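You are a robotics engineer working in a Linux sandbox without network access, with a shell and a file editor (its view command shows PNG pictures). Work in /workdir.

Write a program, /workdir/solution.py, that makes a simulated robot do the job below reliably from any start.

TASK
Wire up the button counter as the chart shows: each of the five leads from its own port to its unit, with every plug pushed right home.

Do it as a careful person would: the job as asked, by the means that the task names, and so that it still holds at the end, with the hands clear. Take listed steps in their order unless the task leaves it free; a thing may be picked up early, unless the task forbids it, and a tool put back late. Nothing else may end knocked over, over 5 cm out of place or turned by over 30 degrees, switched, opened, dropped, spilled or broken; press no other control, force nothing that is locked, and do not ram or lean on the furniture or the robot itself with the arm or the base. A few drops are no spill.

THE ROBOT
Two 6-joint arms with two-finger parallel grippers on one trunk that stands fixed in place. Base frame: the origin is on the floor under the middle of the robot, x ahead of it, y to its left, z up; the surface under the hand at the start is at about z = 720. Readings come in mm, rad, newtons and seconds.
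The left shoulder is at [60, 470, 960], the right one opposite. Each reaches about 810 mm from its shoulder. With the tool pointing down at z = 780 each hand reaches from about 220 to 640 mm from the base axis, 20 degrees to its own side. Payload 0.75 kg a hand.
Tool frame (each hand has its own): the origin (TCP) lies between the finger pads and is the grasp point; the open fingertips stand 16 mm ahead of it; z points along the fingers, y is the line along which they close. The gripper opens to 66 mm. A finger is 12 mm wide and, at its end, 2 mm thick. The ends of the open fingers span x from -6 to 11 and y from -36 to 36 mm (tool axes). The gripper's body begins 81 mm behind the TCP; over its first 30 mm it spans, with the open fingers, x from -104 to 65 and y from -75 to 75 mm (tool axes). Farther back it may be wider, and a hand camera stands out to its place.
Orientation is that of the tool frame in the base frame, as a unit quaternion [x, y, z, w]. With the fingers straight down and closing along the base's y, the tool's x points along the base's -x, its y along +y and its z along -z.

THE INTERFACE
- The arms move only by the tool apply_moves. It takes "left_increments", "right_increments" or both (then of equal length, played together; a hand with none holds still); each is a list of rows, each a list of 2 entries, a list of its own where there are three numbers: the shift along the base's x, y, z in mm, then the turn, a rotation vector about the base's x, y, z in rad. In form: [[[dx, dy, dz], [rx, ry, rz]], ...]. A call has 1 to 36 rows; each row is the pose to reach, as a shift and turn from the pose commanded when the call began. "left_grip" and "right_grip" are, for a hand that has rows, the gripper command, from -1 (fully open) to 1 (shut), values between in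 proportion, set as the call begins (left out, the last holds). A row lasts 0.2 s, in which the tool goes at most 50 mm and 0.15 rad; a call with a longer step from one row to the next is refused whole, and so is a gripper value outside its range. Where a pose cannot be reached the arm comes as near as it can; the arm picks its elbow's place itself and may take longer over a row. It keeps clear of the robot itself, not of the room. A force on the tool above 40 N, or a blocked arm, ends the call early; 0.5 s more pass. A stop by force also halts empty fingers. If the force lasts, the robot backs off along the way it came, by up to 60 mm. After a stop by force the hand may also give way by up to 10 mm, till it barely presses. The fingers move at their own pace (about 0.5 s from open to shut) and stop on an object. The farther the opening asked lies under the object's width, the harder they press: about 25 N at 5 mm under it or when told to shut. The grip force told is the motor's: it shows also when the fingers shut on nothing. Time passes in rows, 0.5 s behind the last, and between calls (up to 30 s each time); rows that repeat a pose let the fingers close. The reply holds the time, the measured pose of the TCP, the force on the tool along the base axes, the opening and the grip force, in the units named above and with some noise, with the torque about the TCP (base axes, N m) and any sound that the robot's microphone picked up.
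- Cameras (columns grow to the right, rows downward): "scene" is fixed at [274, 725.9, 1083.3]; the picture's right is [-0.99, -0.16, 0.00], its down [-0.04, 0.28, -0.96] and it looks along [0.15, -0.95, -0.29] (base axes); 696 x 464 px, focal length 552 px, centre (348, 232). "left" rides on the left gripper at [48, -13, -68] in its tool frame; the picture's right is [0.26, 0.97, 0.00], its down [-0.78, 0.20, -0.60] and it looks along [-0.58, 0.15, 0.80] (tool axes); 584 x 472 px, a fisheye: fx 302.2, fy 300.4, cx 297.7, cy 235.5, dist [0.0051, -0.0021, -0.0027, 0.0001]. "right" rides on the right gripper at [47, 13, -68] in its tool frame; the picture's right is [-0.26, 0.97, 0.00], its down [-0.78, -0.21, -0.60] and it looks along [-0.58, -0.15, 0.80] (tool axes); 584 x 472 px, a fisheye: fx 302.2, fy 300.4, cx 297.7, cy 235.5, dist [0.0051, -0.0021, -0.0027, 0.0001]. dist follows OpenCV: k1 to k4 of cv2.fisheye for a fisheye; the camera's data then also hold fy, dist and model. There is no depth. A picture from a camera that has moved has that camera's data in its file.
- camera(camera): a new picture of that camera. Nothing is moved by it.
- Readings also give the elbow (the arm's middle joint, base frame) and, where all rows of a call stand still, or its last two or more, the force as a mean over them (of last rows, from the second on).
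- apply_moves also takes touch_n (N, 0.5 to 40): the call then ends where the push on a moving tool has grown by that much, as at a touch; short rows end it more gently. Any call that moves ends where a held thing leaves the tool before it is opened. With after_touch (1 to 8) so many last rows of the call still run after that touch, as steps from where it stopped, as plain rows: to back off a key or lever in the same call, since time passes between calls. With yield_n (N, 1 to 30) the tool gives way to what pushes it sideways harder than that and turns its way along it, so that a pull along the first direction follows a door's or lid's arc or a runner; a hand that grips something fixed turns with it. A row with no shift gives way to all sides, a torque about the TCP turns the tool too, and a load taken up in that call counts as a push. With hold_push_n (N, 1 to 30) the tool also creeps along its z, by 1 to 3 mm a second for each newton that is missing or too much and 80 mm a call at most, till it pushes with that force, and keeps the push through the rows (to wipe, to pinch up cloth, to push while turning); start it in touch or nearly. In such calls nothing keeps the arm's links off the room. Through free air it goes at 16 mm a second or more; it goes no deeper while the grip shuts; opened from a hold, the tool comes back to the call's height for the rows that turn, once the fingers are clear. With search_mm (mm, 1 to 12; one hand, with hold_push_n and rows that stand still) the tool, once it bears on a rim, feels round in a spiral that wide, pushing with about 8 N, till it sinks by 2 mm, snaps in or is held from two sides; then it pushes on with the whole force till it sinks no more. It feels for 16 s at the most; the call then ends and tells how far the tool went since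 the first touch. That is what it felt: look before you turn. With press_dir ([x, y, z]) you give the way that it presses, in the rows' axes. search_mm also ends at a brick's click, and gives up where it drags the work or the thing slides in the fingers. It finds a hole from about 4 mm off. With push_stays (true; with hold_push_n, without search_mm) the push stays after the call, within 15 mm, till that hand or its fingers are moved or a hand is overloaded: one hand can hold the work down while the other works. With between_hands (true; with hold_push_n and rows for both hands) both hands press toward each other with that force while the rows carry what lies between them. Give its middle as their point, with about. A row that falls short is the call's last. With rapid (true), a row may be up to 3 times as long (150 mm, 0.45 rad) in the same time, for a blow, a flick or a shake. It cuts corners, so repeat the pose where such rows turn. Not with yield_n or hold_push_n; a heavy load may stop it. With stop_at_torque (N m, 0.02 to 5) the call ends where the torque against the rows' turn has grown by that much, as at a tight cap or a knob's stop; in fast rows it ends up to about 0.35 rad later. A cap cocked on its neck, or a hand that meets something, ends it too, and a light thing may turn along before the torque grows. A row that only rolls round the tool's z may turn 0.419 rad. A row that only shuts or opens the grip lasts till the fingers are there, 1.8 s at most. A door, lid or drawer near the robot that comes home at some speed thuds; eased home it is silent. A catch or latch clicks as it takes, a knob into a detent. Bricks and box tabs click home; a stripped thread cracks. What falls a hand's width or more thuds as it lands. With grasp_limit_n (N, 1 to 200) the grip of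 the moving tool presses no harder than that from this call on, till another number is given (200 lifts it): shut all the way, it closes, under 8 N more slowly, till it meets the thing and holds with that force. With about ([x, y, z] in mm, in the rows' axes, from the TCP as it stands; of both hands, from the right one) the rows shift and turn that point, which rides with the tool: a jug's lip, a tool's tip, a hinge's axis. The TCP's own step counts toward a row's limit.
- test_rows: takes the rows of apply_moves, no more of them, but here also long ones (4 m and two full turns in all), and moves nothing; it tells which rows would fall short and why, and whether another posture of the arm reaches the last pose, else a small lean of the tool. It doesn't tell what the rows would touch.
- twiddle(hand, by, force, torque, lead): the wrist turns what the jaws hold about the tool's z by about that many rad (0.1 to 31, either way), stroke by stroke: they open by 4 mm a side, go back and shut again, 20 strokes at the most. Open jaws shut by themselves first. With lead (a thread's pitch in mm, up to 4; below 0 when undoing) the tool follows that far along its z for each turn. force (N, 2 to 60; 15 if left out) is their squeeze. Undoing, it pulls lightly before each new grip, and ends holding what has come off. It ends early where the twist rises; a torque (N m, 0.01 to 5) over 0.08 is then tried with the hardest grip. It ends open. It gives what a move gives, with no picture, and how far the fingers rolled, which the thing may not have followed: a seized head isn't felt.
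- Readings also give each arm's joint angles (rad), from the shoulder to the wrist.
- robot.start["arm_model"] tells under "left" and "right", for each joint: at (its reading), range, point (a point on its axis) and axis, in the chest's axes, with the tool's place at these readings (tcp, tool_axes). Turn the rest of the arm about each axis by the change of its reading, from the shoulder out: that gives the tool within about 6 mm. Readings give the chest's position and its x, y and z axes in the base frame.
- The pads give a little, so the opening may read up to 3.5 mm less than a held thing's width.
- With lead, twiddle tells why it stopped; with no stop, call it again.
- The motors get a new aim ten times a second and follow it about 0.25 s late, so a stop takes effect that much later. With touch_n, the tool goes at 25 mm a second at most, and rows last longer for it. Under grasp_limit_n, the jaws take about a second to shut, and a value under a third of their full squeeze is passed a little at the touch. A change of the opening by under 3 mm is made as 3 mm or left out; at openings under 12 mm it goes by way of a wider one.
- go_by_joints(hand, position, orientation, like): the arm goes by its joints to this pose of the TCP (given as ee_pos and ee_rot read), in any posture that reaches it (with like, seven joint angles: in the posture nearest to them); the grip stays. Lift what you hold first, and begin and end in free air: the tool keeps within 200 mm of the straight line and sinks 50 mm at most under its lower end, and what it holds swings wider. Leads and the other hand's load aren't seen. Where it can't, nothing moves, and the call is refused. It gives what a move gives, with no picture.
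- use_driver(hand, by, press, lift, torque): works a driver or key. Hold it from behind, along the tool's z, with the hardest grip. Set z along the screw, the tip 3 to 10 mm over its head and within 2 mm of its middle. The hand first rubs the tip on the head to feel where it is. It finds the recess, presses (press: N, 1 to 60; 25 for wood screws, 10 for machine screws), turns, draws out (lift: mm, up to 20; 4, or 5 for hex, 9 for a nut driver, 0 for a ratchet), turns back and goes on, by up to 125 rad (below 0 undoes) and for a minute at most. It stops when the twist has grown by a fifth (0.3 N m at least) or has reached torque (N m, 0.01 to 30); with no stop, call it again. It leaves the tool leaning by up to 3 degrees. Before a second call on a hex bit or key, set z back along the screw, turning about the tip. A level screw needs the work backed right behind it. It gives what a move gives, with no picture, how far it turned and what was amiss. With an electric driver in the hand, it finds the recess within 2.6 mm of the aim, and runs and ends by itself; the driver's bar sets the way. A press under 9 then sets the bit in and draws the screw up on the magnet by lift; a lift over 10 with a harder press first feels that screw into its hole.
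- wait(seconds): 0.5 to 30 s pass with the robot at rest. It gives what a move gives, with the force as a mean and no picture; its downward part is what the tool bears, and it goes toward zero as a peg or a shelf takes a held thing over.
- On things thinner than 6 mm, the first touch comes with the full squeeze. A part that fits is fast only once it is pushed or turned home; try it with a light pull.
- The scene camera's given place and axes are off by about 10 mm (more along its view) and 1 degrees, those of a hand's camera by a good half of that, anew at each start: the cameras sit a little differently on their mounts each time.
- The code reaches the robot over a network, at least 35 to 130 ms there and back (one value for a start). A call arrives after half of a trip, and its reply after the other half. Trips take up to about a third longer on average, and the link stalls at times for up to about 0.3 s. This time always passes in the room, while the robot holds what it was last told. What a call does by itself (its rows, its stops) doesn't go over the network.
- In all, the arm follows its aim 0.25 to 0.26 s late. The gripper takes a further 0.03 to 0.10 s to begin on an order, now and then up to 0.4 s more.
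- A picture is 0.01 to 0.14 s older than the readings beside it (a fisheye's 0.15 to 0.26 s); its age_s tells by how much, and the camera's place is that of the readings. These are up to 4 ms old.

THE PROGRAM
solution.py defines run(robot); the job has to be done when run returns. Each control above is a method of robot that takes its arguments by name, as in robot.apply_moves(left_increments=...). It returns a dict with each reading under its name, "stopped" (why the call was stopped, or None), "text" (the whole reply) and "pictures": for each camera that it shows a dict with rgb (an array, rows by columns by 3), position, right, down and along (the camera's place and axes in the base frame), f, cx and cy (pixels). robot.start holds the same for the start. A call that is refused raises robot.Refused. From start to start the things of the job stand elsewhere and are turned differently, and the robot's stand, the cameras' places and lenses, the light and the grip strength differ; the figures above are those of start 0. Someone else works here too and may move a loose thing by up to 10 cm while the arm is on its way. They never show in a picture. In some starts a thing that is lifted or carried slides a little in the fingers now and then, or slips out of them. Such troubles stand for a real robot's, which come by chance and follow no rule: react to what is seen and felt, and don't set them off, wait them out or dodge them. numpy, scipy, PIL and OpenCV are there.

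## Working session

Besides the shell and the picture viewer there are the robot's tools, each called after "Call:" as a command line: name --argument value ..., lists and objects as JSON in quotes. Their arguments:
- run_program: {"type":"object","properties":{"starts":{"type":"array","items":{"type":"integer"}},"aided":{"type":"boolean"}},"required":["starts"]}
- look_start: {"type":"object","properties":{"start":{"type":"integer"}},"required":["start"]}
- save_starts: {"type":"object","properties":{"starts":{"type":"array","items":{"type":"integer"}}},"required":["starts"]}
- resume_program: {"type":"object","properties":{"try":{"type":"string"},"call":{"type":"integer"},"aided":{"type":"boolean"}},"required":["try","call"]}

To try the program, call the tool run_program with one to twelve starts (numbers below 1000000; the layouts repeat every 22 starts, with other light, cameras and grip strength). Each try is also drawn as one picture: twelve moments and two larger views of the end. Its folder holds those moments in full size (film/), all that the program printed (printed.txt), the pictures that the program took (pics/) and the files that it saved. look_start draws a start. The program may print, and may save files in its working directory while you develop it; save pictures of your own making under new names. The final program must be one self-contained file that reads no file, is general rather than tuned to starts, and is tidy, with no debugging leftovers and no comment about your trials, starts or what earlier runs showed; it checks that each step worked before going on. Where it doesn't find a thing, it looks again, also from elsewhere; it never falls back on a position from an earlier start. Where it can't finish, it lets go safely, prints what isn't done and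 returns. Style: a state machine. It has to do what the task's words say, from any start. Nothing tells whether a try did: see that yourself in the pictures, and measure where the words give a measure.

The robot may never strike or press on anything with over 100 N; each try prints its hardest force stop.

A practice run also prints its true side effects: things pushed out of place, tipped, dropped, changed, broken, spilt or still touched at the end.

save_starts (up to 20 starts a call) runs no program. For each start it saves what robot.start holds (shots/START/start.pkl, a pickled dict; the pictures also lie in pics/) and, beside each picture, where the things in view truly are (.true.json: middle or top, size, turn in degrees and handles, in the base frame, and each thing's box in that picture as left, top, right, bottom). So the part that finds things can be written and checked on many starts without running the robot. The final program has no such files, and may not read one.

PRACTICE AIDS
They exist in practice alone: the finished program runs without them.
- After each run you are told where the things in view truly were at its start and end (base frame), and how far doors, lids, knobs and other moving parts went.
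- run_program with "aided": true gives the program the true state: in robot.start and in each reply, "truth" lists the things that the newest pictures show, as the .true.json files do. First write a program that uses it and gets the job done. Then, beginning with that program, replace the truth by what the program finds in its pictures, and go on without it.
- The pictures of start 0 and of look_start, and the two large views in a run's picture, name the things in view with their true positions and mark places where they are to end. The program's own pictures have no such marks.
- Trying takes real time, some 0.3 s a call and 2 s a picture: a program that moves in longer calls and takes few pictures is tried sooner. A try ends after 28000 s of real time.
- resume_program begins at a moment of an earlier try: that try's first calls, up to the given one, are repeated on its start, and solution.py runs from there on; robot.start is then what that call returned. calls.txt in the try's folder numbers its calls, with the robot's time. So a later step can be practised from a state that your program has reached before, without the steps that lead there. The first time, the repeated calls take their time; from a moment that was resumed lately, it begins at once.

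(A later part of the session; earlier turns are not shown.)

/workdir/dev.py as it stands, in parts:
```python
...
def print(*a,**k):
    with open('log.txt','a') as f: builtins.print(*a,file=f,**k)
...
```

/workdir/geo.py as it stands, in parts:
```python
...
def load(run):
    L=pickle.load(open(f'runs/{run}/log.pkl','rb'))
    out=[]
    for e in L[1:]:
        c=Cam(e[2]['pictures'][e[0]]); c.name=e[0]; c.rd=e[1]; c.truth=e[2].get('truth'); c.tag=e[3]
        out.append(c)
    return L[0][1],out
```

View /workdir/tmp/m.png

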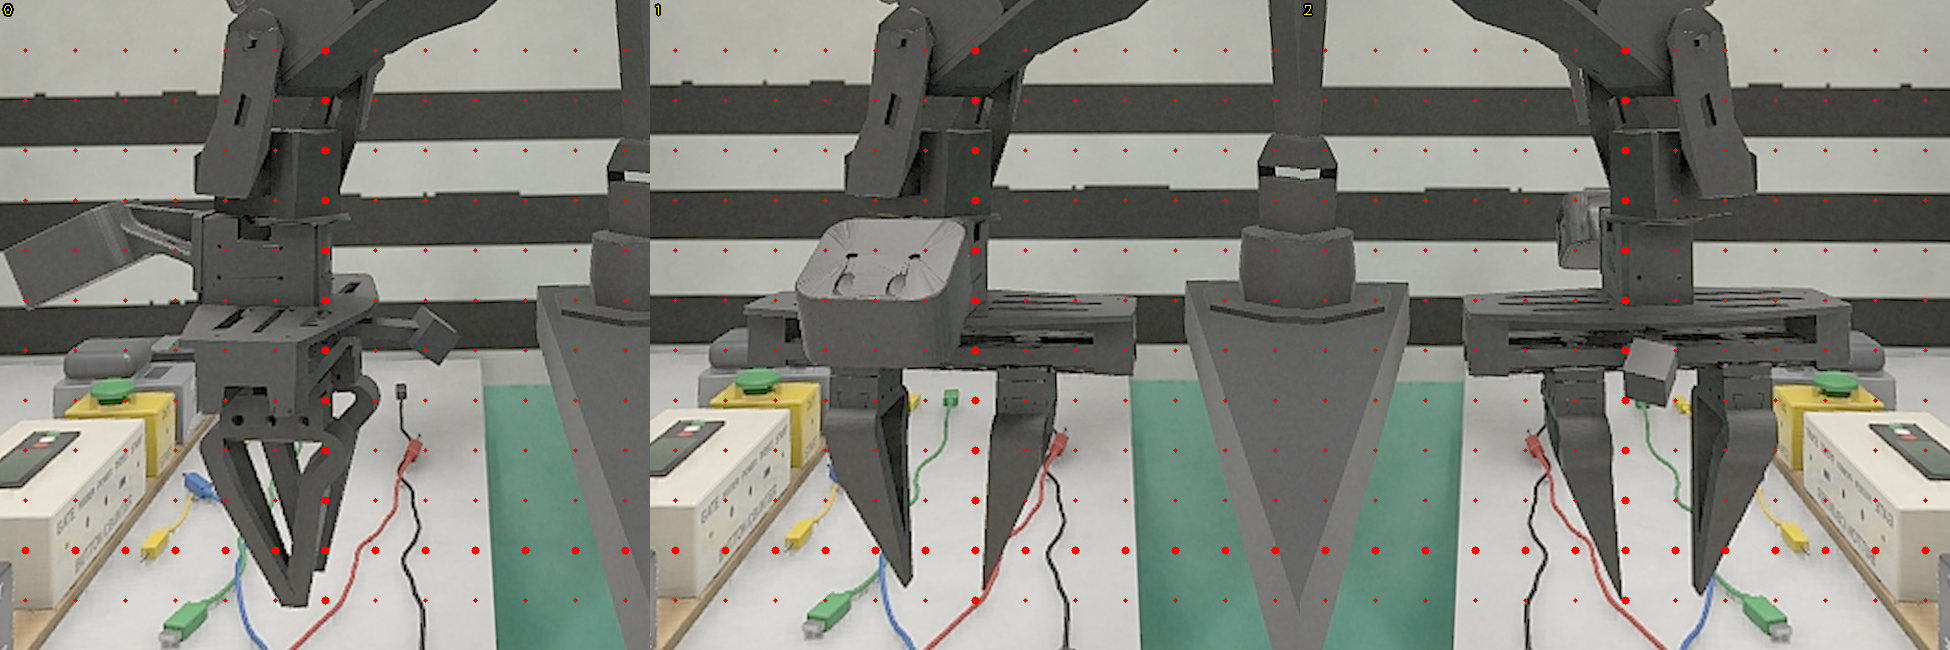

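```bash
cd /workdir; ls; cat build.sh; cat src/a_geometry.py; cat src/b_board.py
```

```text
__pycache__
ba.py
build.sh
core.py
dev.py
ffit.py
ffit2.py
font.py
fr.py
fr2.py
geo.py
kfit.py
kin.py
mont.py
ortho.py
ortho2.py
ortho3.py
ov.py
pics
reg.py
runs
sfm.py
shots
solution.py
src
start0
tmp
#!/bin/bash
cd /workdir; cat src/*.py > core.py
import cv2
import numpy as np
from scipy.spatial.transform import Rotation

# ---------------------------------------------------------------- geometry
# Lengths are in mm. A pose is a 4 x 4 matrix.

UP = np.array([0.0, 0.0, 1.0])


def pose_of(rotation=np.eye(3), position=(0, 0, 0)):
    pose = np.eye(4)
    pose[:3, :3], pose[:3, 3] = rotation, position
    return pose


def shift(x=0.0, y=0.0, z=0.0):
    return pose_of(position=(x, y, z))


def turn(yaw=0.0, pitch=0.0, roll=0.0):
    """A turn about z, then y, then x, in degrees."""
    return pose_of(Rotation.from_euler("ZYX", [yaw, pitch, roll], degrees=True).as_matrix())


def inv(pose):
    return pose_of(pose[:3, :3].T, -pose[:3, :3].T @ pose[:3, 3])


def apply(pose, points):
    return np.asarray(points, float) @ pose[:3, :3].T + pose[:3, 3]


def twist(step):
    """The pose that a shift and a rotation vector (six numbers) stand for."""
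    return pose_of(cv2.Rodrigues(np.array(step[3:6], float))[0], step[:3])


def untwist(pose):
    return np.r_[pose[:3, 3], Rotation.from_matrix(pose[:3, :3]).as_rotvec()]


def unit(vectors):
    return vectors / (np.linalg.norm(vectors, axis=-1, keepdims=True) + 1e-12)


def heading(pose):
    """The direction of a pose's x axis on the table, in degrees."""
    return np.degrees(np.arctan2(pose[1, 0], pose[0, 0]))


def solve(residuals, start, spread, soft=1.0, rounds=6):
    """Robust Gauss-Newton fit of parameters that are expected within `spread` of zero.

    `residuals` gives one row for each measurement, in units of its noise.
    Returns the parameters, their covariance and the size of each row's misfit.
    """
    x, spread = np.array(start, float), np.asarray(spread, float)
    for _ in range(rounds):
        r = residuals(x)
        r = r.reshape(len(r), -1)
        weight = np.repeat(1 / (1 + (r ** 2).sum(1) / soft ** 2), r.shape[1])
        jac = np.array([(residuals(x + 1e-3 * step).ravel() - r.ravel()) * 1e3 for step in np.diag(spread)])
        normal = (jac * weight) @ jac.T + np.eye(len(x))
        x -= spread * np.linalg.solve(normal, (jac * weight) @ r.ravel() + x / spread)
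    r = residuals(x)
    return x, np.linalg.inv(normal) * np.outer(spread, spread), np.linalg.norm(r.reshape(len(r), -1), axis=1)


class Picture:
    """A hand camera's picture with its fisheye lens. Points are given in the camera's own frame."""

    def __init__(self, data):
        self.rgb = data["rgb"].astype(np.float32)
        self.grey = self.rgb.mean(2)
        self.focal = np.array([data["f"], data["fy"]])
        self.centre = np.array([data["cx"], data["cy"]])
        self.dist = np.r_[np.asarray(data["dist"])[::-1], 1.0]
        axes = Rotation.from_matrix(np.array([data["right"], data["down"], data["along"]]).T)
        self.read_pose = pose_of(axes.as_matrix(), data["position"])

    def project(self, points):
        radius = np.hypot(points[..., 0], points[..., 1]) + 1e-9
        angle = np.arctan2(radius, points[..., 2])
        bent = np.where(angle < 1.3, np.polyval(self.dist, angle ** 2), 2.0) * angle
        return points[..., :2] * (bent / radius)[..., None] * self.focal + self.centre

    def rays(self, pixels):
        flat = (np.asarray(pixels, float) - self.centre) / self.focal
        bent = np.linalg.norm(flat, axis=-1, keepdims=True) + 1e-9
        angle = bent
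        for _ in range(4):
            angle = bent / np.polyval(self.dist, angle ** 2)
        return np.concatenate([flat * np.sin(angle) / bent, np.cos(angle)], -1)

    def shows(self, pixels, margin=4):
        """Which pixels lie inside both the frame and the lens's circle."""
        size = np.array(self.grey.shape[::-1])
        inside = np.all((pixels >= margin) & (pixels < size - margin), -1)
        return inside & (np.linalg.norm(pixels - self.centre, axis=-1) < 1.04 * self.focal[0] - margin)

    def sample(self, pixels, image=None):
        pixels = np.ascontiguousarray(pixels, np.float32)
        return cv2.remap(self.grey if image is None else image, pixels, None, cv2.INTER_LINEAR,
                         borderMode=cv2.BORDER_REPLICATE)


def summit(values):
    """The place of an array's highest value, to a fraction of a cell, and that value."""
    index = np.unravel_index(np.argmax(values), values.shape)
    place = np.array(index, float)
    for axis, i in enumerate(index):
        if 0 < i < values.shape[axis] - 1:
            a, b, c = (values[index[:axis] + (i + k,) + index[axis + 1:]] for k in (-1, 0, 1))
            place[axis] += 0.5 * (a - c) / min(a - 2 * b + c, -1e-9)
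    return place, float(values[index])


# ---------------------------------------------------------------- the board
# Board frame: the origin is the mouth of the POWER port, x runs into the units' common
# front plane, y to the left and z up.

PORT_HEIGHT = 44.0

# Strokes of the capitals printed on the units: advance and polylines, in percent of their height.
GLYPHS = {
    "A": (105, [[14, 6, 52, 94, 91, 6], [30, 33, 75, 33]]),
    "B": (105, [[20, 8, 20, 92, 65, 92, 80, 84, 82, 66, 62, 52, 20, 52], [62, 52, 84, 42, 88, 26, 80, 13, 62, 8, 20, 8]]),
    "C": (105, [[88, 72, 76, 88, 55, 93, 32, 87, 19, 68, 16, 50, 19, 32, 32, 13, 55, 7, 77, 13, 89, 30]]),
    "D": (105, [[20, 8, 20, 92, 52, 92, 76, 83, 88, 62, 88, 38, 76, 17, 52, 8, 20, 8]]),
    "E": (97, [[81, 92, 20, 92, 20, 8, 83, 8], [20, 51, 76, 51]]),
    "F": (89, [[75, 92, 20, 92, 20, 8], [20, 48, 73, 48]]),
    "G": (113, [[90, 74, 78, 88, 56, 93, 32, 87, 19, 68, 16, 50, 19, 32, 33, 13, 58, 7, 80, 12, 94, 22, 94, 44, 64, 44]]),
    "I": (42, [[21, 8, 21, 92]]),
    "L": (89, [[20, 92, 20, 8, 76, 8]]),
    "N": (105, [[19, 8, 19, 92, 27, 92, 78, 8, 86, 8, 86, 92]]),
    "O": (113, [[56, 93, 32, 87, 19, 68, 16, 50, 19, 32, 32, 13, 56, 7, 81, 13, 94, 32, 97, 50, 94, 68, 81, 87, 56, 93]]),
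    "P": (97, [[20, 8, 20, 92, 60, 92, 77, 85, 82, 68, 77, 51, 60, 43, 20, 43]]),
    "R": (105, [[20, 8, 20, 92, 65, 92, 82, 85, 87, 70, 82, 54, 65, 46, 20, 46], [62, 46, 88, 8]]),
    "S": (97, [[78, 77, 68, 90, 48, 94, 27, 89, 18, 74, 26, 60, 48, 52, 72, 43, 81, 28, 72, 12, 48, 7, 25, 11, 15, 25]]),
    "T": (89, [[10, 92, 79, 92], [44, 92, 44, 8]]),
    "U": (105, [[19, 92, 19, 36, 26, 15, 52, 7, 79, 15, 86, 36, 86, 92]]),
    "W": (137, [[12, 92, 37, 8, 69, 92, 100, 8, 125, 92]]),
    "Y": (97, [[14, 92, 48, 44, 83, 92], [48, 44, 48, 8]]),
    " ": (40, []),
}
KERNING = {"AT": -11, "TA": -11, "TO": -3, "RY": -5}

# The print: text, middle (y, z), height of the letters, and +1 for light ink or -1 for dark.
WORDS = [
    ("IN", 344.1, 17.6, 8.5, 1), ("FEEDER", 344.0, -22.7, 9.63, 1),
    ("OUT", 194.8, 17.65, 8.49, 1), ("GATE", 194.8, -22.7, 9.39, 1),
    ("GATE", 79.9, 17.7, 8.52, -1), ("FEEDER", 40.0, 17.65, 5.6, -1), ("POWER", 0.0, 17.65, 5.95, -1),
    ("PRINT", -39.8, 17.7, 7.54, -1), ("START", -79.85, 17.65, 6.98, -1), ("BUTTON COUNTER", 0.1, -22.75, 9.39, -1),
    ("OUT", -167.8, 17.65, 8.49, -1), ("START", -167.9, -22.75, 9.38, -1),
    ("USB", -267.6, 17.65, 8.49, 1), ("LABELS", -267.6, -22.7, 9.36, 1),
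    ("OUT", -374.2, 17.65, 8.47, 1), ("BATTERY", -374.2, -22.7, 8.44, 1),
]


class Panel:
    """The print on the units' fronts, by which a camera finds where it is."""

    CELL, LEFT, TOP = 0.125, 440.0, 50.0

    def __init__(self):
        self.ink = np.zeros((800, 7200), np.float32)
        self.words, self.letters = [], []
        for text, y, z, height, sign in WORDS:
            scale = height / 100
            advances = [GLYPHS[c][0] + KERNING.get(text[i:i + 2], 0) for i, c in enumerate(text)]
            left = y + sum(advances) * scale / 2
            self.words.append((y, z, left - y + 0.5, height / 2 + 2))
            for letter, advance in zip(text, advances):
                width, strokes = GLYPHS[letter]
                for stroke in strokes:
                    self._draw(np.c_[left - np.array(stroke[::2]) * scale, z + (np.array(stroke[1::2]) - 50) * scale],
                               0.19 * height, sign)
                if strokes:
                    self.letters.append((left - width * scale / 2, z, max(width, 90) * scale / 2, height / 2 + 1.2))
                left -= advance * scale

    def _draw(self, line, thickness, sign):
        cells = np.round(([self.LEFT, self.TOP] - line) / self.CELL * 16).astype(np.int32)
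        cv2.polylines(self.ink, [cells], False, sign, int(round(thickness / self.CELL)), shift=4)

    def _template(self, ys, zs, blur):
        """The print at these places, blurred by so many mm along y and z."""
        columns, rows = (self.LEFT - ys) / self.CELL, (self.TOP - zs) / self.CELL
        c0, r0 = int(columns[0]) - 40, int(rows[0]) - 40
        patch = self.ink[r0:int(rows[-1]) + 42, c0:int(columns[-1]) + 42]
        patch = cv2.GaussianBlur(patch, (0, 0), blur[0] / self.CELL, sigmaY=blur[1] / self.CELL)
        return cv2.remap(patch, *np.meshgrid(np.float32(columns - c0), np.float32(rows - r0)), cv2.INTER_LINEAR)

    def _likeness(self, picture, view, mark, reach, cell):
        """How well a mark matches the picture at each shift within reach; None where it can't be seen."""
        y, z, half_width, half_height = mark
        probe = picture.project(apply(view, [[0, y, z], [0, y + 1, z], [0, y, z + 1]]))
        across, upward = probe[1] - probe[0], probe[2] - probe[0]
        area = abs(across[0] * upward[1] - across[1] * upward[0]) + 1e-9
        grain = np.array([np.linalg.norm(upward), np.linalg.norm(across)]) / area
        if not picture.shows(probe[0], 8) or grain.max() > 1.7:
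            return None
        n = int(np.ceil(reach / cell))
        ny, nz = int(half_width / cell) + n, int(half_height / cell) + n
        ys, zs = y - cell * np.arange(-ny, ny + 1), z - cell * np.arange(-nz, nz + 1)
        plane = np.stack(np.broadcast_arrays(0.0, ys[None, :], zs[:, None]), -1)
        seen = picture.sample(picture.project(apply(view, plane)))
        template = self._template(ys[n:-n], zs[n:-n], np.maximum(0.8 * grain, 0.5 * cell))
        return cv2.matchTemplate(seen, template, cv2.TM_CCOEFF_NORMED)

    def _match(self, picture, camera, marks, reach, cell, least):
        """The marks that are found within reach of where they are expected: board points and pixels."""
        view, points, places = inv(camera), [], []
        for mark in marks:
            likeness = self._likeness(picture, view, mark, reach, cell)
            if likeness is None:
                continue
            place, score = summit(likeness)
            n = len(likeness) // 2
            if score > least and np.abs(place - n).max() < n:
                points.append([0, mark[0], mark[1]])
                places.append([0, mark[0] - (place[1] - n) * cell, mark[1] - (place[0] - n) * cell])
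        points, places = np.reshape(points, (-1, 3)), np.reshape(places, (-1, 3))
        return points, picture.project(apply(view, places))

    def vote(self, picture, camera, reach):
        """Slides the camera along the fronts to where most words agree. Returns their support and its pose."""
        view = inv(camera)
        maps = [self._likeness(picture, view, word, reach, 1.0) for word in self.words]
        maps = [cv2.dilate(np.maximum(m - 0.4, 0), np.ones((5, 7))) * word[2] ** 0.5
                for m, word in zip(maps, self.words) if m is not None]
        if not maps:
            return 0.0, camera
        total = cv2.GaussianBlur(sum(maps), (0, 0), 1.5)
        place, support = summit(total)
        down, right = place - len(total) // 2
        return support, shift(0, right, down) @ camera

    def register(self, picture, camera, spread, stages):
        """Refines a camera's pose in the board frame. Returns it with the letters that bear it out.

        `spread` is how far off the pose may be (mm, rad); each stage names marks and how far to seek them.
        """
        step, points, pixels = np.zeros(6), np.zeros((0, 3)), np.zeros((0, 2))
        for marks, reach in stages:
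            points, pixels = self._match(picture, camera @ twist(step), marks, reach, 0.25 + reach / 20, 0.72)
            if not len(points):
                continue
            for noise in (0.25 * reach + 1, 0.3):
                step, _, misfit = solve(
                    lambda x: (picture.project(apply(inv(camera @ twist(x)), points)) - pixels) / noise,
                    step, np.repeat(spread, 3), soft=2.0, rounds=4)
            points, pixels = points[misfit < 4], pixels[misfit < 4]
        return camera @ twist(step), points, pixels

    def search(self, picture, camera):
        """Finds a camera's pose from a guess that may be many cm and some degrees off."""
        guesses = [shift(x, *camera[1:3, 3]) @ turn(yaw) @ pose_of(camera[:3, :3])
                   for x in np.minimum(camera[0, 3] + np.arange(-80, 81, 16), -60) for yaw in (-12, -6, 0, 6, 12)]
        votes = sorted((self.vote(picture, guess, 45) for guess in guesses), key=lambda v: -v[0])
        stages = [(self.words, 8), (self.words, 8), (self.letters, 3), (self.letters, 1.5)]
        return max((self.register(picture, v[1], (25, 0.1), stages) for v in votes[:4]), key=lambda f: len(f[1]))
```

```bash
cd /workdir; cat dev.py; cat kin.py; cat kfit.py; cat solution.py
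```

```text
import numpy as np, pickle, os, sys
from scipy.spatial.transform import Rotation as Ro
np.set_printoptions(precision=1,suppress=True,linewidth=200)
import builtins
def print(*a,**k):
    with open('log.txt','a') as f: builtins.print(*a,file=f,**k)
def tool(yaw,lean,roll=0):
    return Ro.from_euler('ZYX',[yaw,-lean,roll],degrees=True).as_matrix()@np.diag([-1.,1,-1])
def grip_of(w): return float(np.clip(1-2*w/66,-1,1))
class H:
    def __init__(s,robot): s.r=robot; s.last=robot.start; s.LOG=[('start',robot.start,None)]
    def pose(s,h): return np.array(s.last[h+'_ee_pos'],float),Ro.from_quat(s.last[h+'_ee_rot']).as_matrix()
    def rel(s,h,d,rv=(0,0,0),n=None,hold=1,grip=None,**kw):
        d=np.array(d,float);rv=np.array(rv,float)
        if n is None: n=int(max(1,np.ceil(max(np.linalg.norm(d)/30,np.linalg.norm(rv)/0.1))))
        rows=[[list(d*(i+1)/n),list(rv*(i+1)/n)] for i in range(n)]
        rows+= [rows[-1]]*hold
        if grip is not None: kw[h+'_grip']=grip_of(grip)
        s.last=s.r.apply_moves(**{h+'_increments':rows},**kw); return s.last
    def show(s,h,tag=''):
        p0,R0=s.pose(h);l=s.last
        print(tag,h,p0,np.array(Ro.from_matrix(R0@np.diag([-1.,1,-1])).as_euler('ZYX',degrees=True)),l['stopped'],'F',l[h+'_force'],'w',l[h+'_grip_width'],l[h+'_grasp_force'],[x for x in l['text'].split('\n') if not x.startswith(('left','right','chest','time'))])
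    def go(s,h,p,R,it=1,**kw):
        for i in range(it):
            p0,R0=s.pose(h)
            s.rel(h,np.array(p)-p0,Ro.from_matrix(R@R0.T).as_rotvec(),**kw)
        p0,R0=s.pose(h)
        print(h,'go',np.round(p),'err',np.round(p0-p,1),np.round(np.degrees(Ro.from_matrix(R0@R.T).as_rotvec()),1),s.last['stopped'],s.last[h+'_force'])
    def pic(s,c,tag=''):
        r=s.r.camera(camera=c); s.LOG.append((c,dict(s.last),r,tag)); return r
    def save(s): pickle.dump(s.LOG,open('log.pkl','wb'))
import numpy as np, pickle
from scipy.spatial.transform import Rotation as Ro
class Kin:
    def __init__(s,model,chest=(0,0,960)):
        idx=[0,1,3,4,5,6]
        s.at=np.array(model['at'])[idx]; s.rng=np.array(model['range'])[idx]
        s.pt=np.array(model['point'])[idx]+chest; s.ax=np.array(model['axis'])[idx]
        s.ax/=np.linalg.norm(s.ax,axis=1)[:,None]
        s.tcp=np.array(model['tcp'])+chest; s.R=Ro.from_matrix(np.array(model['tool_axes']).T).as_matrix()
    def fk(s,q,jac=False):
        R=np.eye(3);t=np.zeros(3);P=[];A=[]
        for i in range(6):
            P.append(R@s.pt[i]+t);A.append(R@s.ax[i])
            Ri=Ro.from_rotvec(s.ax[i]*(q[i]-s.at[i])).as_matrix()
            t=R@(s.pt[i]-Ri@s.pt[i])+t;R=R@Ri
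        p=R@s.tcp+t;Rt=R@s.R
        if jac:
            J=np.array([np.r_[np.cross(a,p-c),a] for a,c in zip(A,P)]).T
            return p,Rt,J,P
        return p,Rt
    def ik(s,p,R,q=None):
        q=s.at.copy() if q is None else q.copy()
        for it in range(100):
            pp,RR,J,_=s.fk(q,True)
            e=np.r_[p-pp,200*Ro.from_matrix(R@RR.T).as_rotvec()]
            if np.linalg.norm(e)<0.05:break
            J[3:]*=200
            dq=np.linalg.solve(J.T@J+100*np.eye(6),J.T@e)
            dq*=min(1,0.3/np.abs(dq).max())
            q=np.clip(q+dq,s.rng[:,0],s.rng[:,1])
        return q,np.linalg.norm(e)
def tool(yaw,lean):
    return Ro.from_euler('z',yaw,degrees=True).as_matrix()@Ro.from_euler('y',-lean,degrees=True).as_matrix()@np.diag([-1.,1,-1])
if __name__=='__main__':
    d=pickle.load(open('shots/0/start.pkl','rb'))
    np.set_printoptions(precision=2,suppress=True,linewidth=200)
    for h in ['left','right']:
        K=Kin(d['arm_model'][h])
        print(h,K.pt,np.linalg.norm(np.diff(K.pt,axis=0),axis=1),np.linalg.norm(K.tcp-K.pt[4]))
    print(tool(0,30))
    for h,ys in [('left',[250,140,50,0,-50,-100]),('right',[50,0,-50,-100,-200,-300,-400])]:
        K=Kin(d['arm_model'][h])
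        for y in ys:
            for lean in [0,15,25,35,45]:
                q,e=K.ik(np.array([535,y,770.]),tool(0,lean))
                print(h,y,lean,q,round(e,1))
from reg import *
from kin import Kin
from scipy.optimize import least_squares
def getq(rd,h): return np.array(rd[h+'_joint angles'])[[0,1,3,4,5,6]]
def lens(f,c,d):
    p=Picture.__new__(Picture);p.focal,p.centre,p.dist=f,c,d;return p
def info(p,c,pts):
    r0=p.project(apply(inv(c),pts)).ravel()
    J=np.array([(p.project(apply(inv(c@twist(e*1e-4)),pts)).ravel()-r0)*1e4 for e in np.eye(6)]).T/0.2
    return np.linalg.inv(J.T@J+np.diag([1e-3]*3+[100]*3))
def data(run):
    model,B,out=pickle.load(open(f'tmp/reg_{run}.pkl','rb'));D=[]
    K={h:Kin(model[h]) for h in model}
    for h,rd,rp,tag,c,pts,px,f,ce,di in out:
        if len(pts)<7: continue
        q=getq(rd,h);p,R,J,P=K[h].fk(q,True)
        com=[(P[1]+P[2])/2,(P[2]+P[4])/2,P[4]+(p-P[4])*0.45];ms=[.8,.8,.9]
        tau=np.zeros(6)
        for i in range(6):
            for k,(cm,m) in enumerate(zip(com,ms)):
                if i<=[1,3,5][k]: tau[i]+=np.cross((cm-P[i])/1000,[0,0,-9.81*m])@J[3:,i]
        D.append(dict(h=h,q=q,rp=rp,c=c,cov=info(lens(f,ce,di),c,pts),A=J[3:].T,P=np.array(P),tau=tau,tag=tag,T=tcp(rd,h),n=len(pts),fkerr=p-rd[h+'_ee_pos']))
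    return B,D
def predict(d,dq,mount):
    M=np.eye(4)
    for a,p,x in zip(d['A'],d['P'],dq): M=M@shift(*p)@twist(np.r_[0,0,0,a*x])@shift(*-p)
    return M@d['rp']@twist(mount)
if __name__=='__main__':
  for run in sys.argv[1:]:
    B,D=data(run)
    def errs(x):
        Bx=shift(x[0],x[1],0)@B@turn(x[2]);E=[]
        for d in D:
            y=x[3:].reshape(2,-1)[int(d['h']=='left')]
            E.append(untwist(inv(d['c'])@inv(Bx)@predict(d,np.radians(y[:6]+y[12:18]*d['tau']),np.r_[y[6:9],np.radians(y[9:12])])))
        return np.array(E)
    Ws=[np.linalg.cholesky(np.linalg.inv(d['cov']+np.diag([.5**2]*3+[.002**2]*3))).T for d in D]
    sp=np.r_[50,50,10,np.tile([2]*6+[5]*3+[.7]*3+[.01,.1,.2,.5,.5,.5],2)]
    r=least_squares(lambda x:np.r_[np.concatenate([w@e for w,e in zip(Ws,errs(x))]),x/sp],np.zeros(len(sp)),loss='soft_l1',f_scale=2)
    print(run,B[:2,3]+r.x[:2],heading(B)+r.x[2]);print(r.x[3:].reshape(2,-1))
    E=errs(r.x)
    for d,e in zip(D,E):
        if run==sys.argv[1]: print(d['h'],d['tag'],d['n'],d['q'],d['c'][:3,:3]@e[:3],np.degrees(d['c'][:3,:3]@e[3:]),np.degrees(np.sqrt(np.diag(d['cov'])[3:])).max().round(2),d['fkerr'])
    m=np.array([np.sqrt(np.diag(d['cov'])[3:]).max()<0.004 for d in D]); print('rms',m.sum(),E[m,:3].std(0),np.degrees(E[m,3:].std(0)))
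import sys; sys.path.insert(0,'/workdir')
from dev import *
def run(robot):
    a=H(robot)
    h='left'
    a.go(h,[330,300,900],tool(0,0),2,grip=30); a.pic('scene')
    a.go(h,[330,300,900],tool(90,0),2); a.pic('scene')
    a.go(h,[330,300,900],tool(0,0),2);
    a.go(h,[330,300,900],tool(-90,0),2); a.pic('scene')
    a.save()
```

View /workdir/start0/pics/000_scene.png

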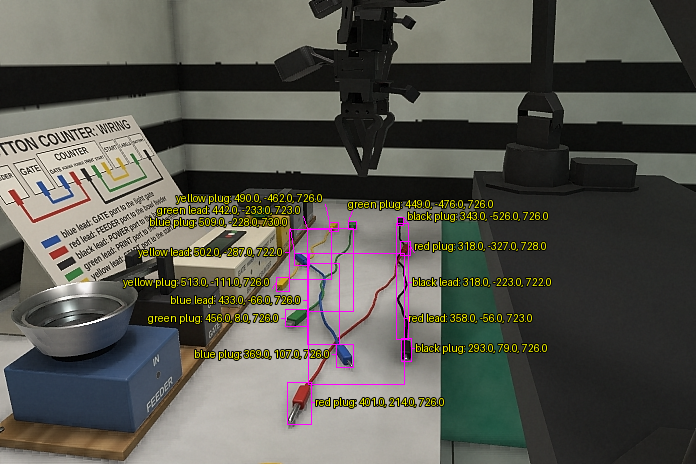

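```bash
cd /workdir; cat reg.py; cat ffit2.py; cat ffit.py; cat mont.py; ls runs/007_start1 runs/007_start1/pics runs/005_start3/pics; python3 -c "
import pickle
d=pickle.load(open('shots/0/start.pkl','rb'))
print(d.keys()); print(d['arm_model']['left']); print({k:v for k,v in d['pictures']['left'].items() if k!='rgb'})
"; cat shots/0/pics/*left.true.json | head -c 3000
```

```text
from core import *
import pickle,sys,time
np.set_printoptions(precision=2,suppress=True,linewidth=200)
def tcp(rd,h): return pose_of(Rotation.from_quat(rd[h+'_ee_rot']).as_matrix(),rd[h+'_ee_pos'])
if __name__=='__main__':
  P=Panel()
  for run in sys.argv[1:]:
    L=pickle.load(open(f'runs/{run}/log.pkl','rb')); out=[]
    E=[(e[0],e[1],Picture(e[2]['pictures'][e[0]]),e[3]) for e in L[1:]]
    e=[e for e in E if e[3]=='board'][3]
    t=time.time();best=None
    for y in [-60,-130,10]:
        c,pts,px=P.search(e[2],inv(shift(545,y,764))@e[2].read_pose)
        if best is None or len(pts)>best[1]: best=(c,len(pts))
        if len(pts)>20: break
    B=e[2].read_pose@inv(best[0]); print(run,time.time()-t,best[1],B[:3,3],np.degrees(untwist(B)[3:]))
    B=shift(B[0,3],B[1,3],764)@turn(heading(B)); s='';t=time.time()
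    for h,rd,p,tag in E:
        if tag=='finger': continue
        _,c=P.vote(p,inv(B)@p.read_pose,35)
        c,pts,px=P.register(p,c,(15,0.08),[(P.words,8),(P.words,6),(P.letters,3),(P.letters,1.5)])
        r=np.sqrt(np.mean((p.project(apply(inv(c),pts))-px)**2)) if len(pts) else 0
        s+=f' {len(pts)}:{r:.2f}'; out.append((h,rd,p.read_pose,tag,c,pts,px,p.focal,p.centre,p.dist))
    print(s,time.time()-t)
    pickle.dump((L[0][1]['arm_model'],B,out),open(f'tmp/reg_{run}.pkl','wb'))
from ffit import *
def samples(v,w,cam):
    P=[];T=[];I=[]
    for sg in (-1,1):
        A,B,C,A2,Dd=v[:15].reshape(5,3)
        segs=[(A2,Dd,14)]
        if sg*(sg*w/2-cam[1,3])>6: segs+=[(A,B,4),(B,C,20)]
        for a,b,n in segs:
            t=np.linspace(.2,.8,n)[:,None] if n==4 else np.linspace(.04,1,n)[:,None]
            f=lambda X:(X+[0,w/2,0])*[1,sg,1]
            P.append(f(a+(b-a)*t));T.append(f(a+(b-a)*(t+.02)));I.append(np.tile(f(np.array([3,3,-5.])),(n,1)))
    return [np.vstack(x) for x in (P,T,I)]
def find(p,cam,P,T,I,reach):
    V=inv(cam);u=p.project(apply(V,P));t=unit(p.project(apply(V,T))-u);n=np.c_[-t[:,1],t[:,0]]
    a,b,c=apply(V,P),apply(V,T),apply(V,I);N=np.cross(a,b);N*=-np.sign((N*c).sum(1))[:,None]
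    n*=np.sign(((p.project(a+unit(N)*.5)-u)*n).sum(1))[:,None]
    s=np.arange(-reach-3,reach+3.1,.5)
    pr=sum(p.sample(u[:,None]+s[None,:,None]*n[:,None]+k*t[:,None]) for k in(-1,0,1))/3
    g=pr[:,4:]-pr[:,:-4];s=s[2:-2];g=g/(pr[:,:-4]+pr[:,4:]+20)*0+g
    o=[summit(x) for x in g];off=np.array([s[0]+.5*x[0][0] for x in o]);sc=np.array([x[1] for x in o])
    return u+off[:,None]*n,n,(sc>30)&p.shows(u)
v0=np.array([9,0,17,-4,0,17,-18,5,-40,9,2.5,16,15.5,18,-15.]);v=v0.copy();M=km.copy()
for it,reach in enumerate([14,12,8,6,4,3]):
    obs=[];fs=max(1,reach-3)
    for k,p,w,m in D:
        cam=m@twist(M[k]);obs.append(find(p,cam,*samples(v,w,cam),reach)+(cam,))
    def res(x,full=True):
        vv=x[:15];MM=x[15:].reshape(-1,6);r=[]
        for (k,p,w,m),(u,n,ok,c0) in zip(D,obs):
            P=samples(vv,w,c0)[0];r.append((((p.project(apply(inv(m@twist(MM[k])),P))-u)*n).sum(1))[ok]/.3)
        r=np.concatenate(r)
        r2=np.sign(r)*np.sqrt(fs**2*np.log1p((r/fs)**2))
        return np.r_[r2,(vv-v0)/3,((MM-km)/([1.5,1.5,2]+[.007]*3)).ravel()] if full else r
    r=least_squares(res,np.r_[v,M.ravel()],x_scale=np.r_[np.ones(15),np.tile([1,1,1,.01,.01,.01],12)],max_nfev=12)
    v=r.x[:15];M=r.x[15:].reshape(-1,6);e=res(r.x,False)*.3;print(np.median(np.abs(e)),np.mean(np.abs(e)<.5))
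print(v.reshape(5,3))
for k,key in enumerate(KM): print(key,M[k,:3],np.degrees(M[k,3:]),M[k,:3]-km[k,:3])
ims=[]
for (k,p,w,m),(u,n,ok,c0) in list(zip(D,obs))[18:27:2]+list(zip(D,obs))[27:28]:
    im=cv2.resize((255*(p.rgb/255)**.6).astype(np.uint8)[...,::-1],None,fx=2,fy=2)
    for q in p.project(apply(inv(m@twist(M[k])),samples(v,w,c0)[0])): cv2.circle(im,(int(q[0]*2+1),int(q[1]*2+1)),2,(0,0,255),-1)
    ims.append(im[200:700,250:950])
mont(ims,'tmp/m.png',3,.8)

for (k,p,w,m),(u,n,ok,c0) in list(zip(D,obs))[:3]:
    e=((p.project(apply(inv(m@twist(M[k])),samples(v,w,c0)[0]))-u)*n).sum(1);print(k,w,' '.join('%.1f'%x if o else '-' for x,o in zip(e[::2],ok[::2])))
from reg import *
from mont import mont
from scipy.optimize import least_squares
KM={(14,'right'):[-2.49,-.22,.12,-.75,-.01,-.27],(14,'left'):[3.96,-3.25,4.7,.04,-.44,-.46],(1,'right'):[-4.28,-2.58,-9.9,-.35,-.06,-.29],(1,'left'):[6.24,-3.79,5.13,-.25,.11,.19],
(5,'right'):[1.57,5.47,1.96,.07,-.54,-.15],(5,'left'):[1.49,-4.22,4.46,-.15,.42,.27],(9,'right'):[-1.94,1.64,2.75,-.04,.75,.46],(9,'left'):[-2.11,4.51,6.94,-.17,.32,.06],
(10,'right'):[6.89,.64,-12.36,-.29,.01,.12],(10,'left'):[4.48,.66,15,-.32,.01,.32],(17,'right'):[2.24,-1.45,-9.85,-.42,-.28,-.12],(17,'left'):[-.68,-1.48,-7.82,.08,-.27,.17]}
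D=[]
for k,(s,h) in enumerate(KM):
    L=pickle.load(open(f'runs/007_start{s}/log.pkl','rb'))
    for e in L[1:]:
        if e[3]=='finger' and e[0]==h:
            p=Picture(e[2]['pictures'][h]);w=e[1][h+'_grip_width']
            if w>10: D.append((k,p,w,inv(tcp(e[1],h))@p.read_pose))
km=np.array(list(KM.values()));km[:,3:]=np.radians(km[:,3:])
if __name__=='__main__':
    # corners by contour analysis
    V=[]
    for k,p,w,m in D:
        g=cv2.GaussianBlur(p.rgb.max(2),(0,0),.7);th=(np.percentile(g[150:330,200:400],80)+np.percentile(g[250:400,80:500],15))/2
        mk=cv2.morphologyEx((g<th).astype(np.uint8),cv2.MORPH_OPEN,np.ones((2,2)))
        c=m@twist(km[k])
        cs,_=cv2.findContours(mk,cv2.RETR_LIST,cv2.CHAIN_APPROX_NONE);pts=np.vstack([q[:,0] for q in cs if len(q)>300])
        r=p.rays(pts)@c[:3,:3].T
        for sg in [-1,1]:
            if abs(sg*w/2-c[1,3])>25:
                t=(sg*w/2-c[1,3])/r[:,1];X=c[:3,3]+r*t[:,None];X=X[(t>0)&(np.abs(X[:,0])<40)&(X[:,2]>-60)&(X[:,2]<40)];V.append(X)
    im=np.full((1000,800,3),255,np.uint8)
    for i in range(0,1000,100): cv2.line(im,(0,i),(800,i),(200,200,200));cv2.line(im,(i,0),(i,1000),(200,200,200))
    rng=np.random.default_rng(0)
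    for X in V:
        col=rng.integers(0,220,3).tolist()
        for x in X: cv2.circle(im,(int(400+x[0]*10),int(400-x[2]*10)),1,col,-1)
    cv2.imwrite('tmp/m.png',im)
import sys,cv2,numpy as np
def mont(files,out,cols=3,scale=1.0,labels=None):
    ims=[cv2.imread(f) if isinstance(f,str) else f for f in files]
    ims=[cv2.resize(i,None,fx=scale,fy=scale,interpolation=cv2.INTER_CUBIC if scale>1 else cv2.INTER_AREA) for i in ims]
    h=max(i.shape[0] for i in ims);w=max(i.shape[1] for i in ims)
    rows=(len(ims)+cols-1)//cols
    M=np.zeros((rows*h,cols*w,3),np.uint8)
    for k,i in enumerate(ims):
        r,c=divmod(k,cols)
        M[r*h:r*h+i.shape[0],c*w:c*w+i.shape[1]]=i
        l=labels[k] if labels else (files[k][-24:] if isinstance(files[k],str) else str(k))
        cv2.putText(M,l,(c*w+3,r*h+14),0,0.45,(0,0,0),3);cv2.putText(M,l,(c*w+3,r*h+14),0,0.45,(0,255,255),1)
    cv2.imwrite(out,M)
if __name__=='__main__':
    mont(sys.argv[4:],sys.argv[1],int(sys.argv[2]),float(sys.argv[3]))
runs/005_start3/pics:
000_left.json
000_left.png
000_right.json
000_right.png
000_scene.json
000_scene.png
004_right.json
004_right.png
007_right.json
007_right.png
010_right.json
010_right.png
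013_right.json
013_right.png
015_right.json
015_right.png
016_scene.json
016_scene.png
018_right.json
018_right.png
022_right.json
022_right.png
025_right.json
025_right.png
026_scene.json
026_scene.png
029_left.json
029_left.png

runs/007_start1:
calls.txt
film
film.png
log.pkl
log.txt
pics
printed.txt
solution.py

runs/007_start1/pics:
000_left.json
000_left.png
000_right.json
000_right.png
000_scene.json
000_scene.png
005_right.json
005_right.png
007_right.json
007_right.png
009_right.json
009_right.png
012_right.json
012_right.png
015_right.json
015_right.png
018_right.json
018_right.png
020_right.json
020_right.png
022_right.json
022_right.png
025_right.json
025_right.png
027_right.json
027_right.png
029_right.json
029_right.png
032_right.json
032_right.png
034_right.json
034_right.png
036_right.json
036_right.png
038_right.json
038_right.png
041_right.json
041_right.png
043_right.json
043_right.png
046_right.json
046_right.png
048_right.json
048_right.png
051_right.json
051_right.png
053_right.json
053_right.png
055_right.json
055_right.png
060_left.json
060_left.png
063_left.json
063_left.png
065_left.json
065_left.png
067_left.json
067_left.png
071_left.json
071_left.png
073_left.json
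073_left.png
075_left.json
075_left.png
078_left.json
078_left.png
080_left.json
080_left.png
082_left.json
082_left.png
085_left.json
085_left.png
087_left.json
087_left.png
089_left.json
089_left.png
091_left.json
091_left.png
094_left.json
094_left.png
096_left.json
096_left.png
099_left.json
099_left.png
101_left.json
101_left.png
103_left.json
103_left.png
106_left.json
106_left.png
108_left.json
108_left.png
110_left.json
110_left.png
dict_keys(['stopped', 'text', 'time', 'left_ee_pos', 'left_ee_rot', 'left_force', 'left_torque', 'left_grip_width', 'left_grasp_force', 'left_joint angles', 'left_elbow', 'right_ee_pos', 'right_ee_rot', 'right_force', 'right_torque', 'right_grip_width', 'right_grasp_force', 'right_joint angles', 'right_elbow', 'chest position', 'chest axes', 'pictures', 'arm_model'])
{'at': [0.98122, 0.64263, 0.00017, 0.92171, 0.00122, 1.60413, 0.97494], 'range': [[-3.05433, 3.05433], [-1.81514, 1.22173], [0.0, 0.0], [0.03491, 3.10669], [-3.05433, 3.05433], [-1.8326, 2.19911], [-3.05433, 3.05433]], 'point': [[60.0, 470.0, -48.0], [60.0, 470.0, 0.0], [60.0, 470.0, 0.0], [186.5, 280.9, 204.5], [297.7, 114.7, 205.8], [353.3, 31.6, 206.4], [351.6, 33.9, 101.7]], 'axis': [[0.0, 0.0, -1.0], [0.8312, 0.556, 0.0], [0.0, 0.0, 0.0], [0.8312, 0.556, 0.0], [-0.556, 0.8311, -0.0065], [0.8312, 0.556, -0.0011], [0.0158, -0.0216, 0.9996]], 'slides': [False, False, False, False, False, False, False], 'tcp': [350.2, 35.9, 6.7], 'tool_axes': [[-0.9999, 0.0053, 0.0152], [0.0056, 0.9998, 0.0215], [-0.015, 0.0216, -0.9997]]}
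{'position': array([ 304.4,   21.5, 1034.2]), 'right': array([-0.2503,  0.9678,  0.0239]), 'down': array([0.7857, 0.1887, 0.5892]), 'along': array([ 0.5657,  0.1662, -0.8076]), 'f': 302.2, 'cx': 297.7, 'cy': 235.5, 'fy': 300.4, 'dist': array([ 0.0051, -0.0021, -0.0027,  0.0001]), 'model': 'fisheye', 'age_s': 0.183}
{"time_s": 0.0, "things": [{"name": "blue lead", "centre": [433.0, -66.0, 726.0], "corners": [[491.0, -209.0, 728.0], [381.0, 85.0, 727.0], [381.0, 85.0, 727.0], [491.0, -209.0, 728.0]], "top_z": 731.0, "box": [99, 116, 328, 155]}, {"name": "blue plug", "centre": [369.0, 107.0, 726.0], "size": [13.0, 12.0, 56.0], "yaw": 52.0, "tilt": 90, "foot_top_z": [720.0, 733.0], "box": [327, 102, 380, 123]}, {"name": "blue plug", "centre": [509.0, -228.0, 730.0], "size": [13.0, 12.0, 56.0], "yaw": 171.0, "tilt": 95, "foot_top_z": [721.0, 739.0]}, {"name": "red lead", "centre": [358.0, -56.0, 723.0], "corners": [[400.0, 180.0, 726.0], [400.0, 180.0, 726.0], [321.0, -293.0, 728.0], [321.0, -293.0, 728.0]], "top_z": 728.0, "box": [-13, -19, 404, 183]}, {"name": "red plug", "centre": [401.0, 214.0, 726.0], "size": [13.0, 12.0, 72.0], "yaw": -2.0, "tilt": 90, "foot_top_z": [720.0, 732.0], "box": [401, 150, 452, 173]}, {"name": "red plug", "centre": [318.0, -327.0, 728.0], "size": [13.0, 12.0, 72.0], "yaw": 174.0, "tilt": 90, "foot_top_z": [720.0, 737.0], "box": [-16, 22, 32, 71]}, {"name": "black lead", "centre": [318.0, -223.0, 722.0], "corners": [[341.0, -502.0, 726.0], [295.0, 56.0, 726.0], [295.0, 56.0, 726.0], [341.0, -502.0, 726.0]], "top_z": 726.0, "box": [-29, -37, 320, 113]}, {"name": "black plug", "centre": [293.0, 79.0, 726.0], "size": [13.0, 12.0, 52.0], "yaw": 5.0, "tilt": 90, "foot_top_z": [720.0, 732.0], "box": [319, 25, 374, 45]}, {"name": "black plug", "centre":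 [343.0, -526.0, 726.0], "size": [13.0, 12.0, 52.0], "yaw": -175.0, "tilt": 90, "foot_top_z": [720.0, 732.0]}, {"name": "green lead", "centre": [442.0, -233.0, 723.0], "corners": [[446.0, -452.0, 726.0], [450.0, -15.0, 726.0], [450.0, -15.0, 726.0], [446.0, -452.0, 726.0]], "top_z": 726.0, "box": [-41, 69, 229, 194]}, {"name": "green plug", "centre": [456.0, 8.0, 726.0], "size": [17.0, 12.0, 51.0], "yaw": -16.0, "tilt": 90, "foot_top_z": [720.0, 732.0], "box": [221, 156, 266, 183]}, {"name": "green plug", "centre": [449.0, -476.0, 726.0], "size": [17.0, 12.0, 51.0], "yaw": -174.0, "tilt": 90, "foot_top_z": [720.0, 732.0], "box": [-36, 133, -31, 145]}, {"name": "yellow lead", "centre": [502.0, -287.0, 722.0], "corners": [[511.0, -137.0, 726.0], [511.0, -137.0, 726.0], [492.0, -436.0, 726.0], [492.0, -436.0, 726.0]], "top_z": 726.0, "box": [-24, 153, 12, 176]}, {"name": "yellow plug", "centre": [513.0, -111.0, 726.0], "size": [13.0, 12.0, 56.0], "yaw": -4.0, "tilt": 90, "foot_top_z": [720.0, 732.0]}, {"name": "yellow plug", "centre": [490.0, -462.0, 726.0], "size": [13.0, 12.0, 56.0], "yaw": 176.0, "tilt": 90, "foot_top_z": [720.0, 732.0], "box": [-40, 153, -20, 173]}, {"name": "new sieve", "centre": [387.0, 390.0, 733.0], "size": [112.0, 112.0, 27.0], "yaw": -90.0, "tilt": 0, "foot_top_z": [720.0, 747.0], "box": [491, 143, 564, 227]}]}
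```

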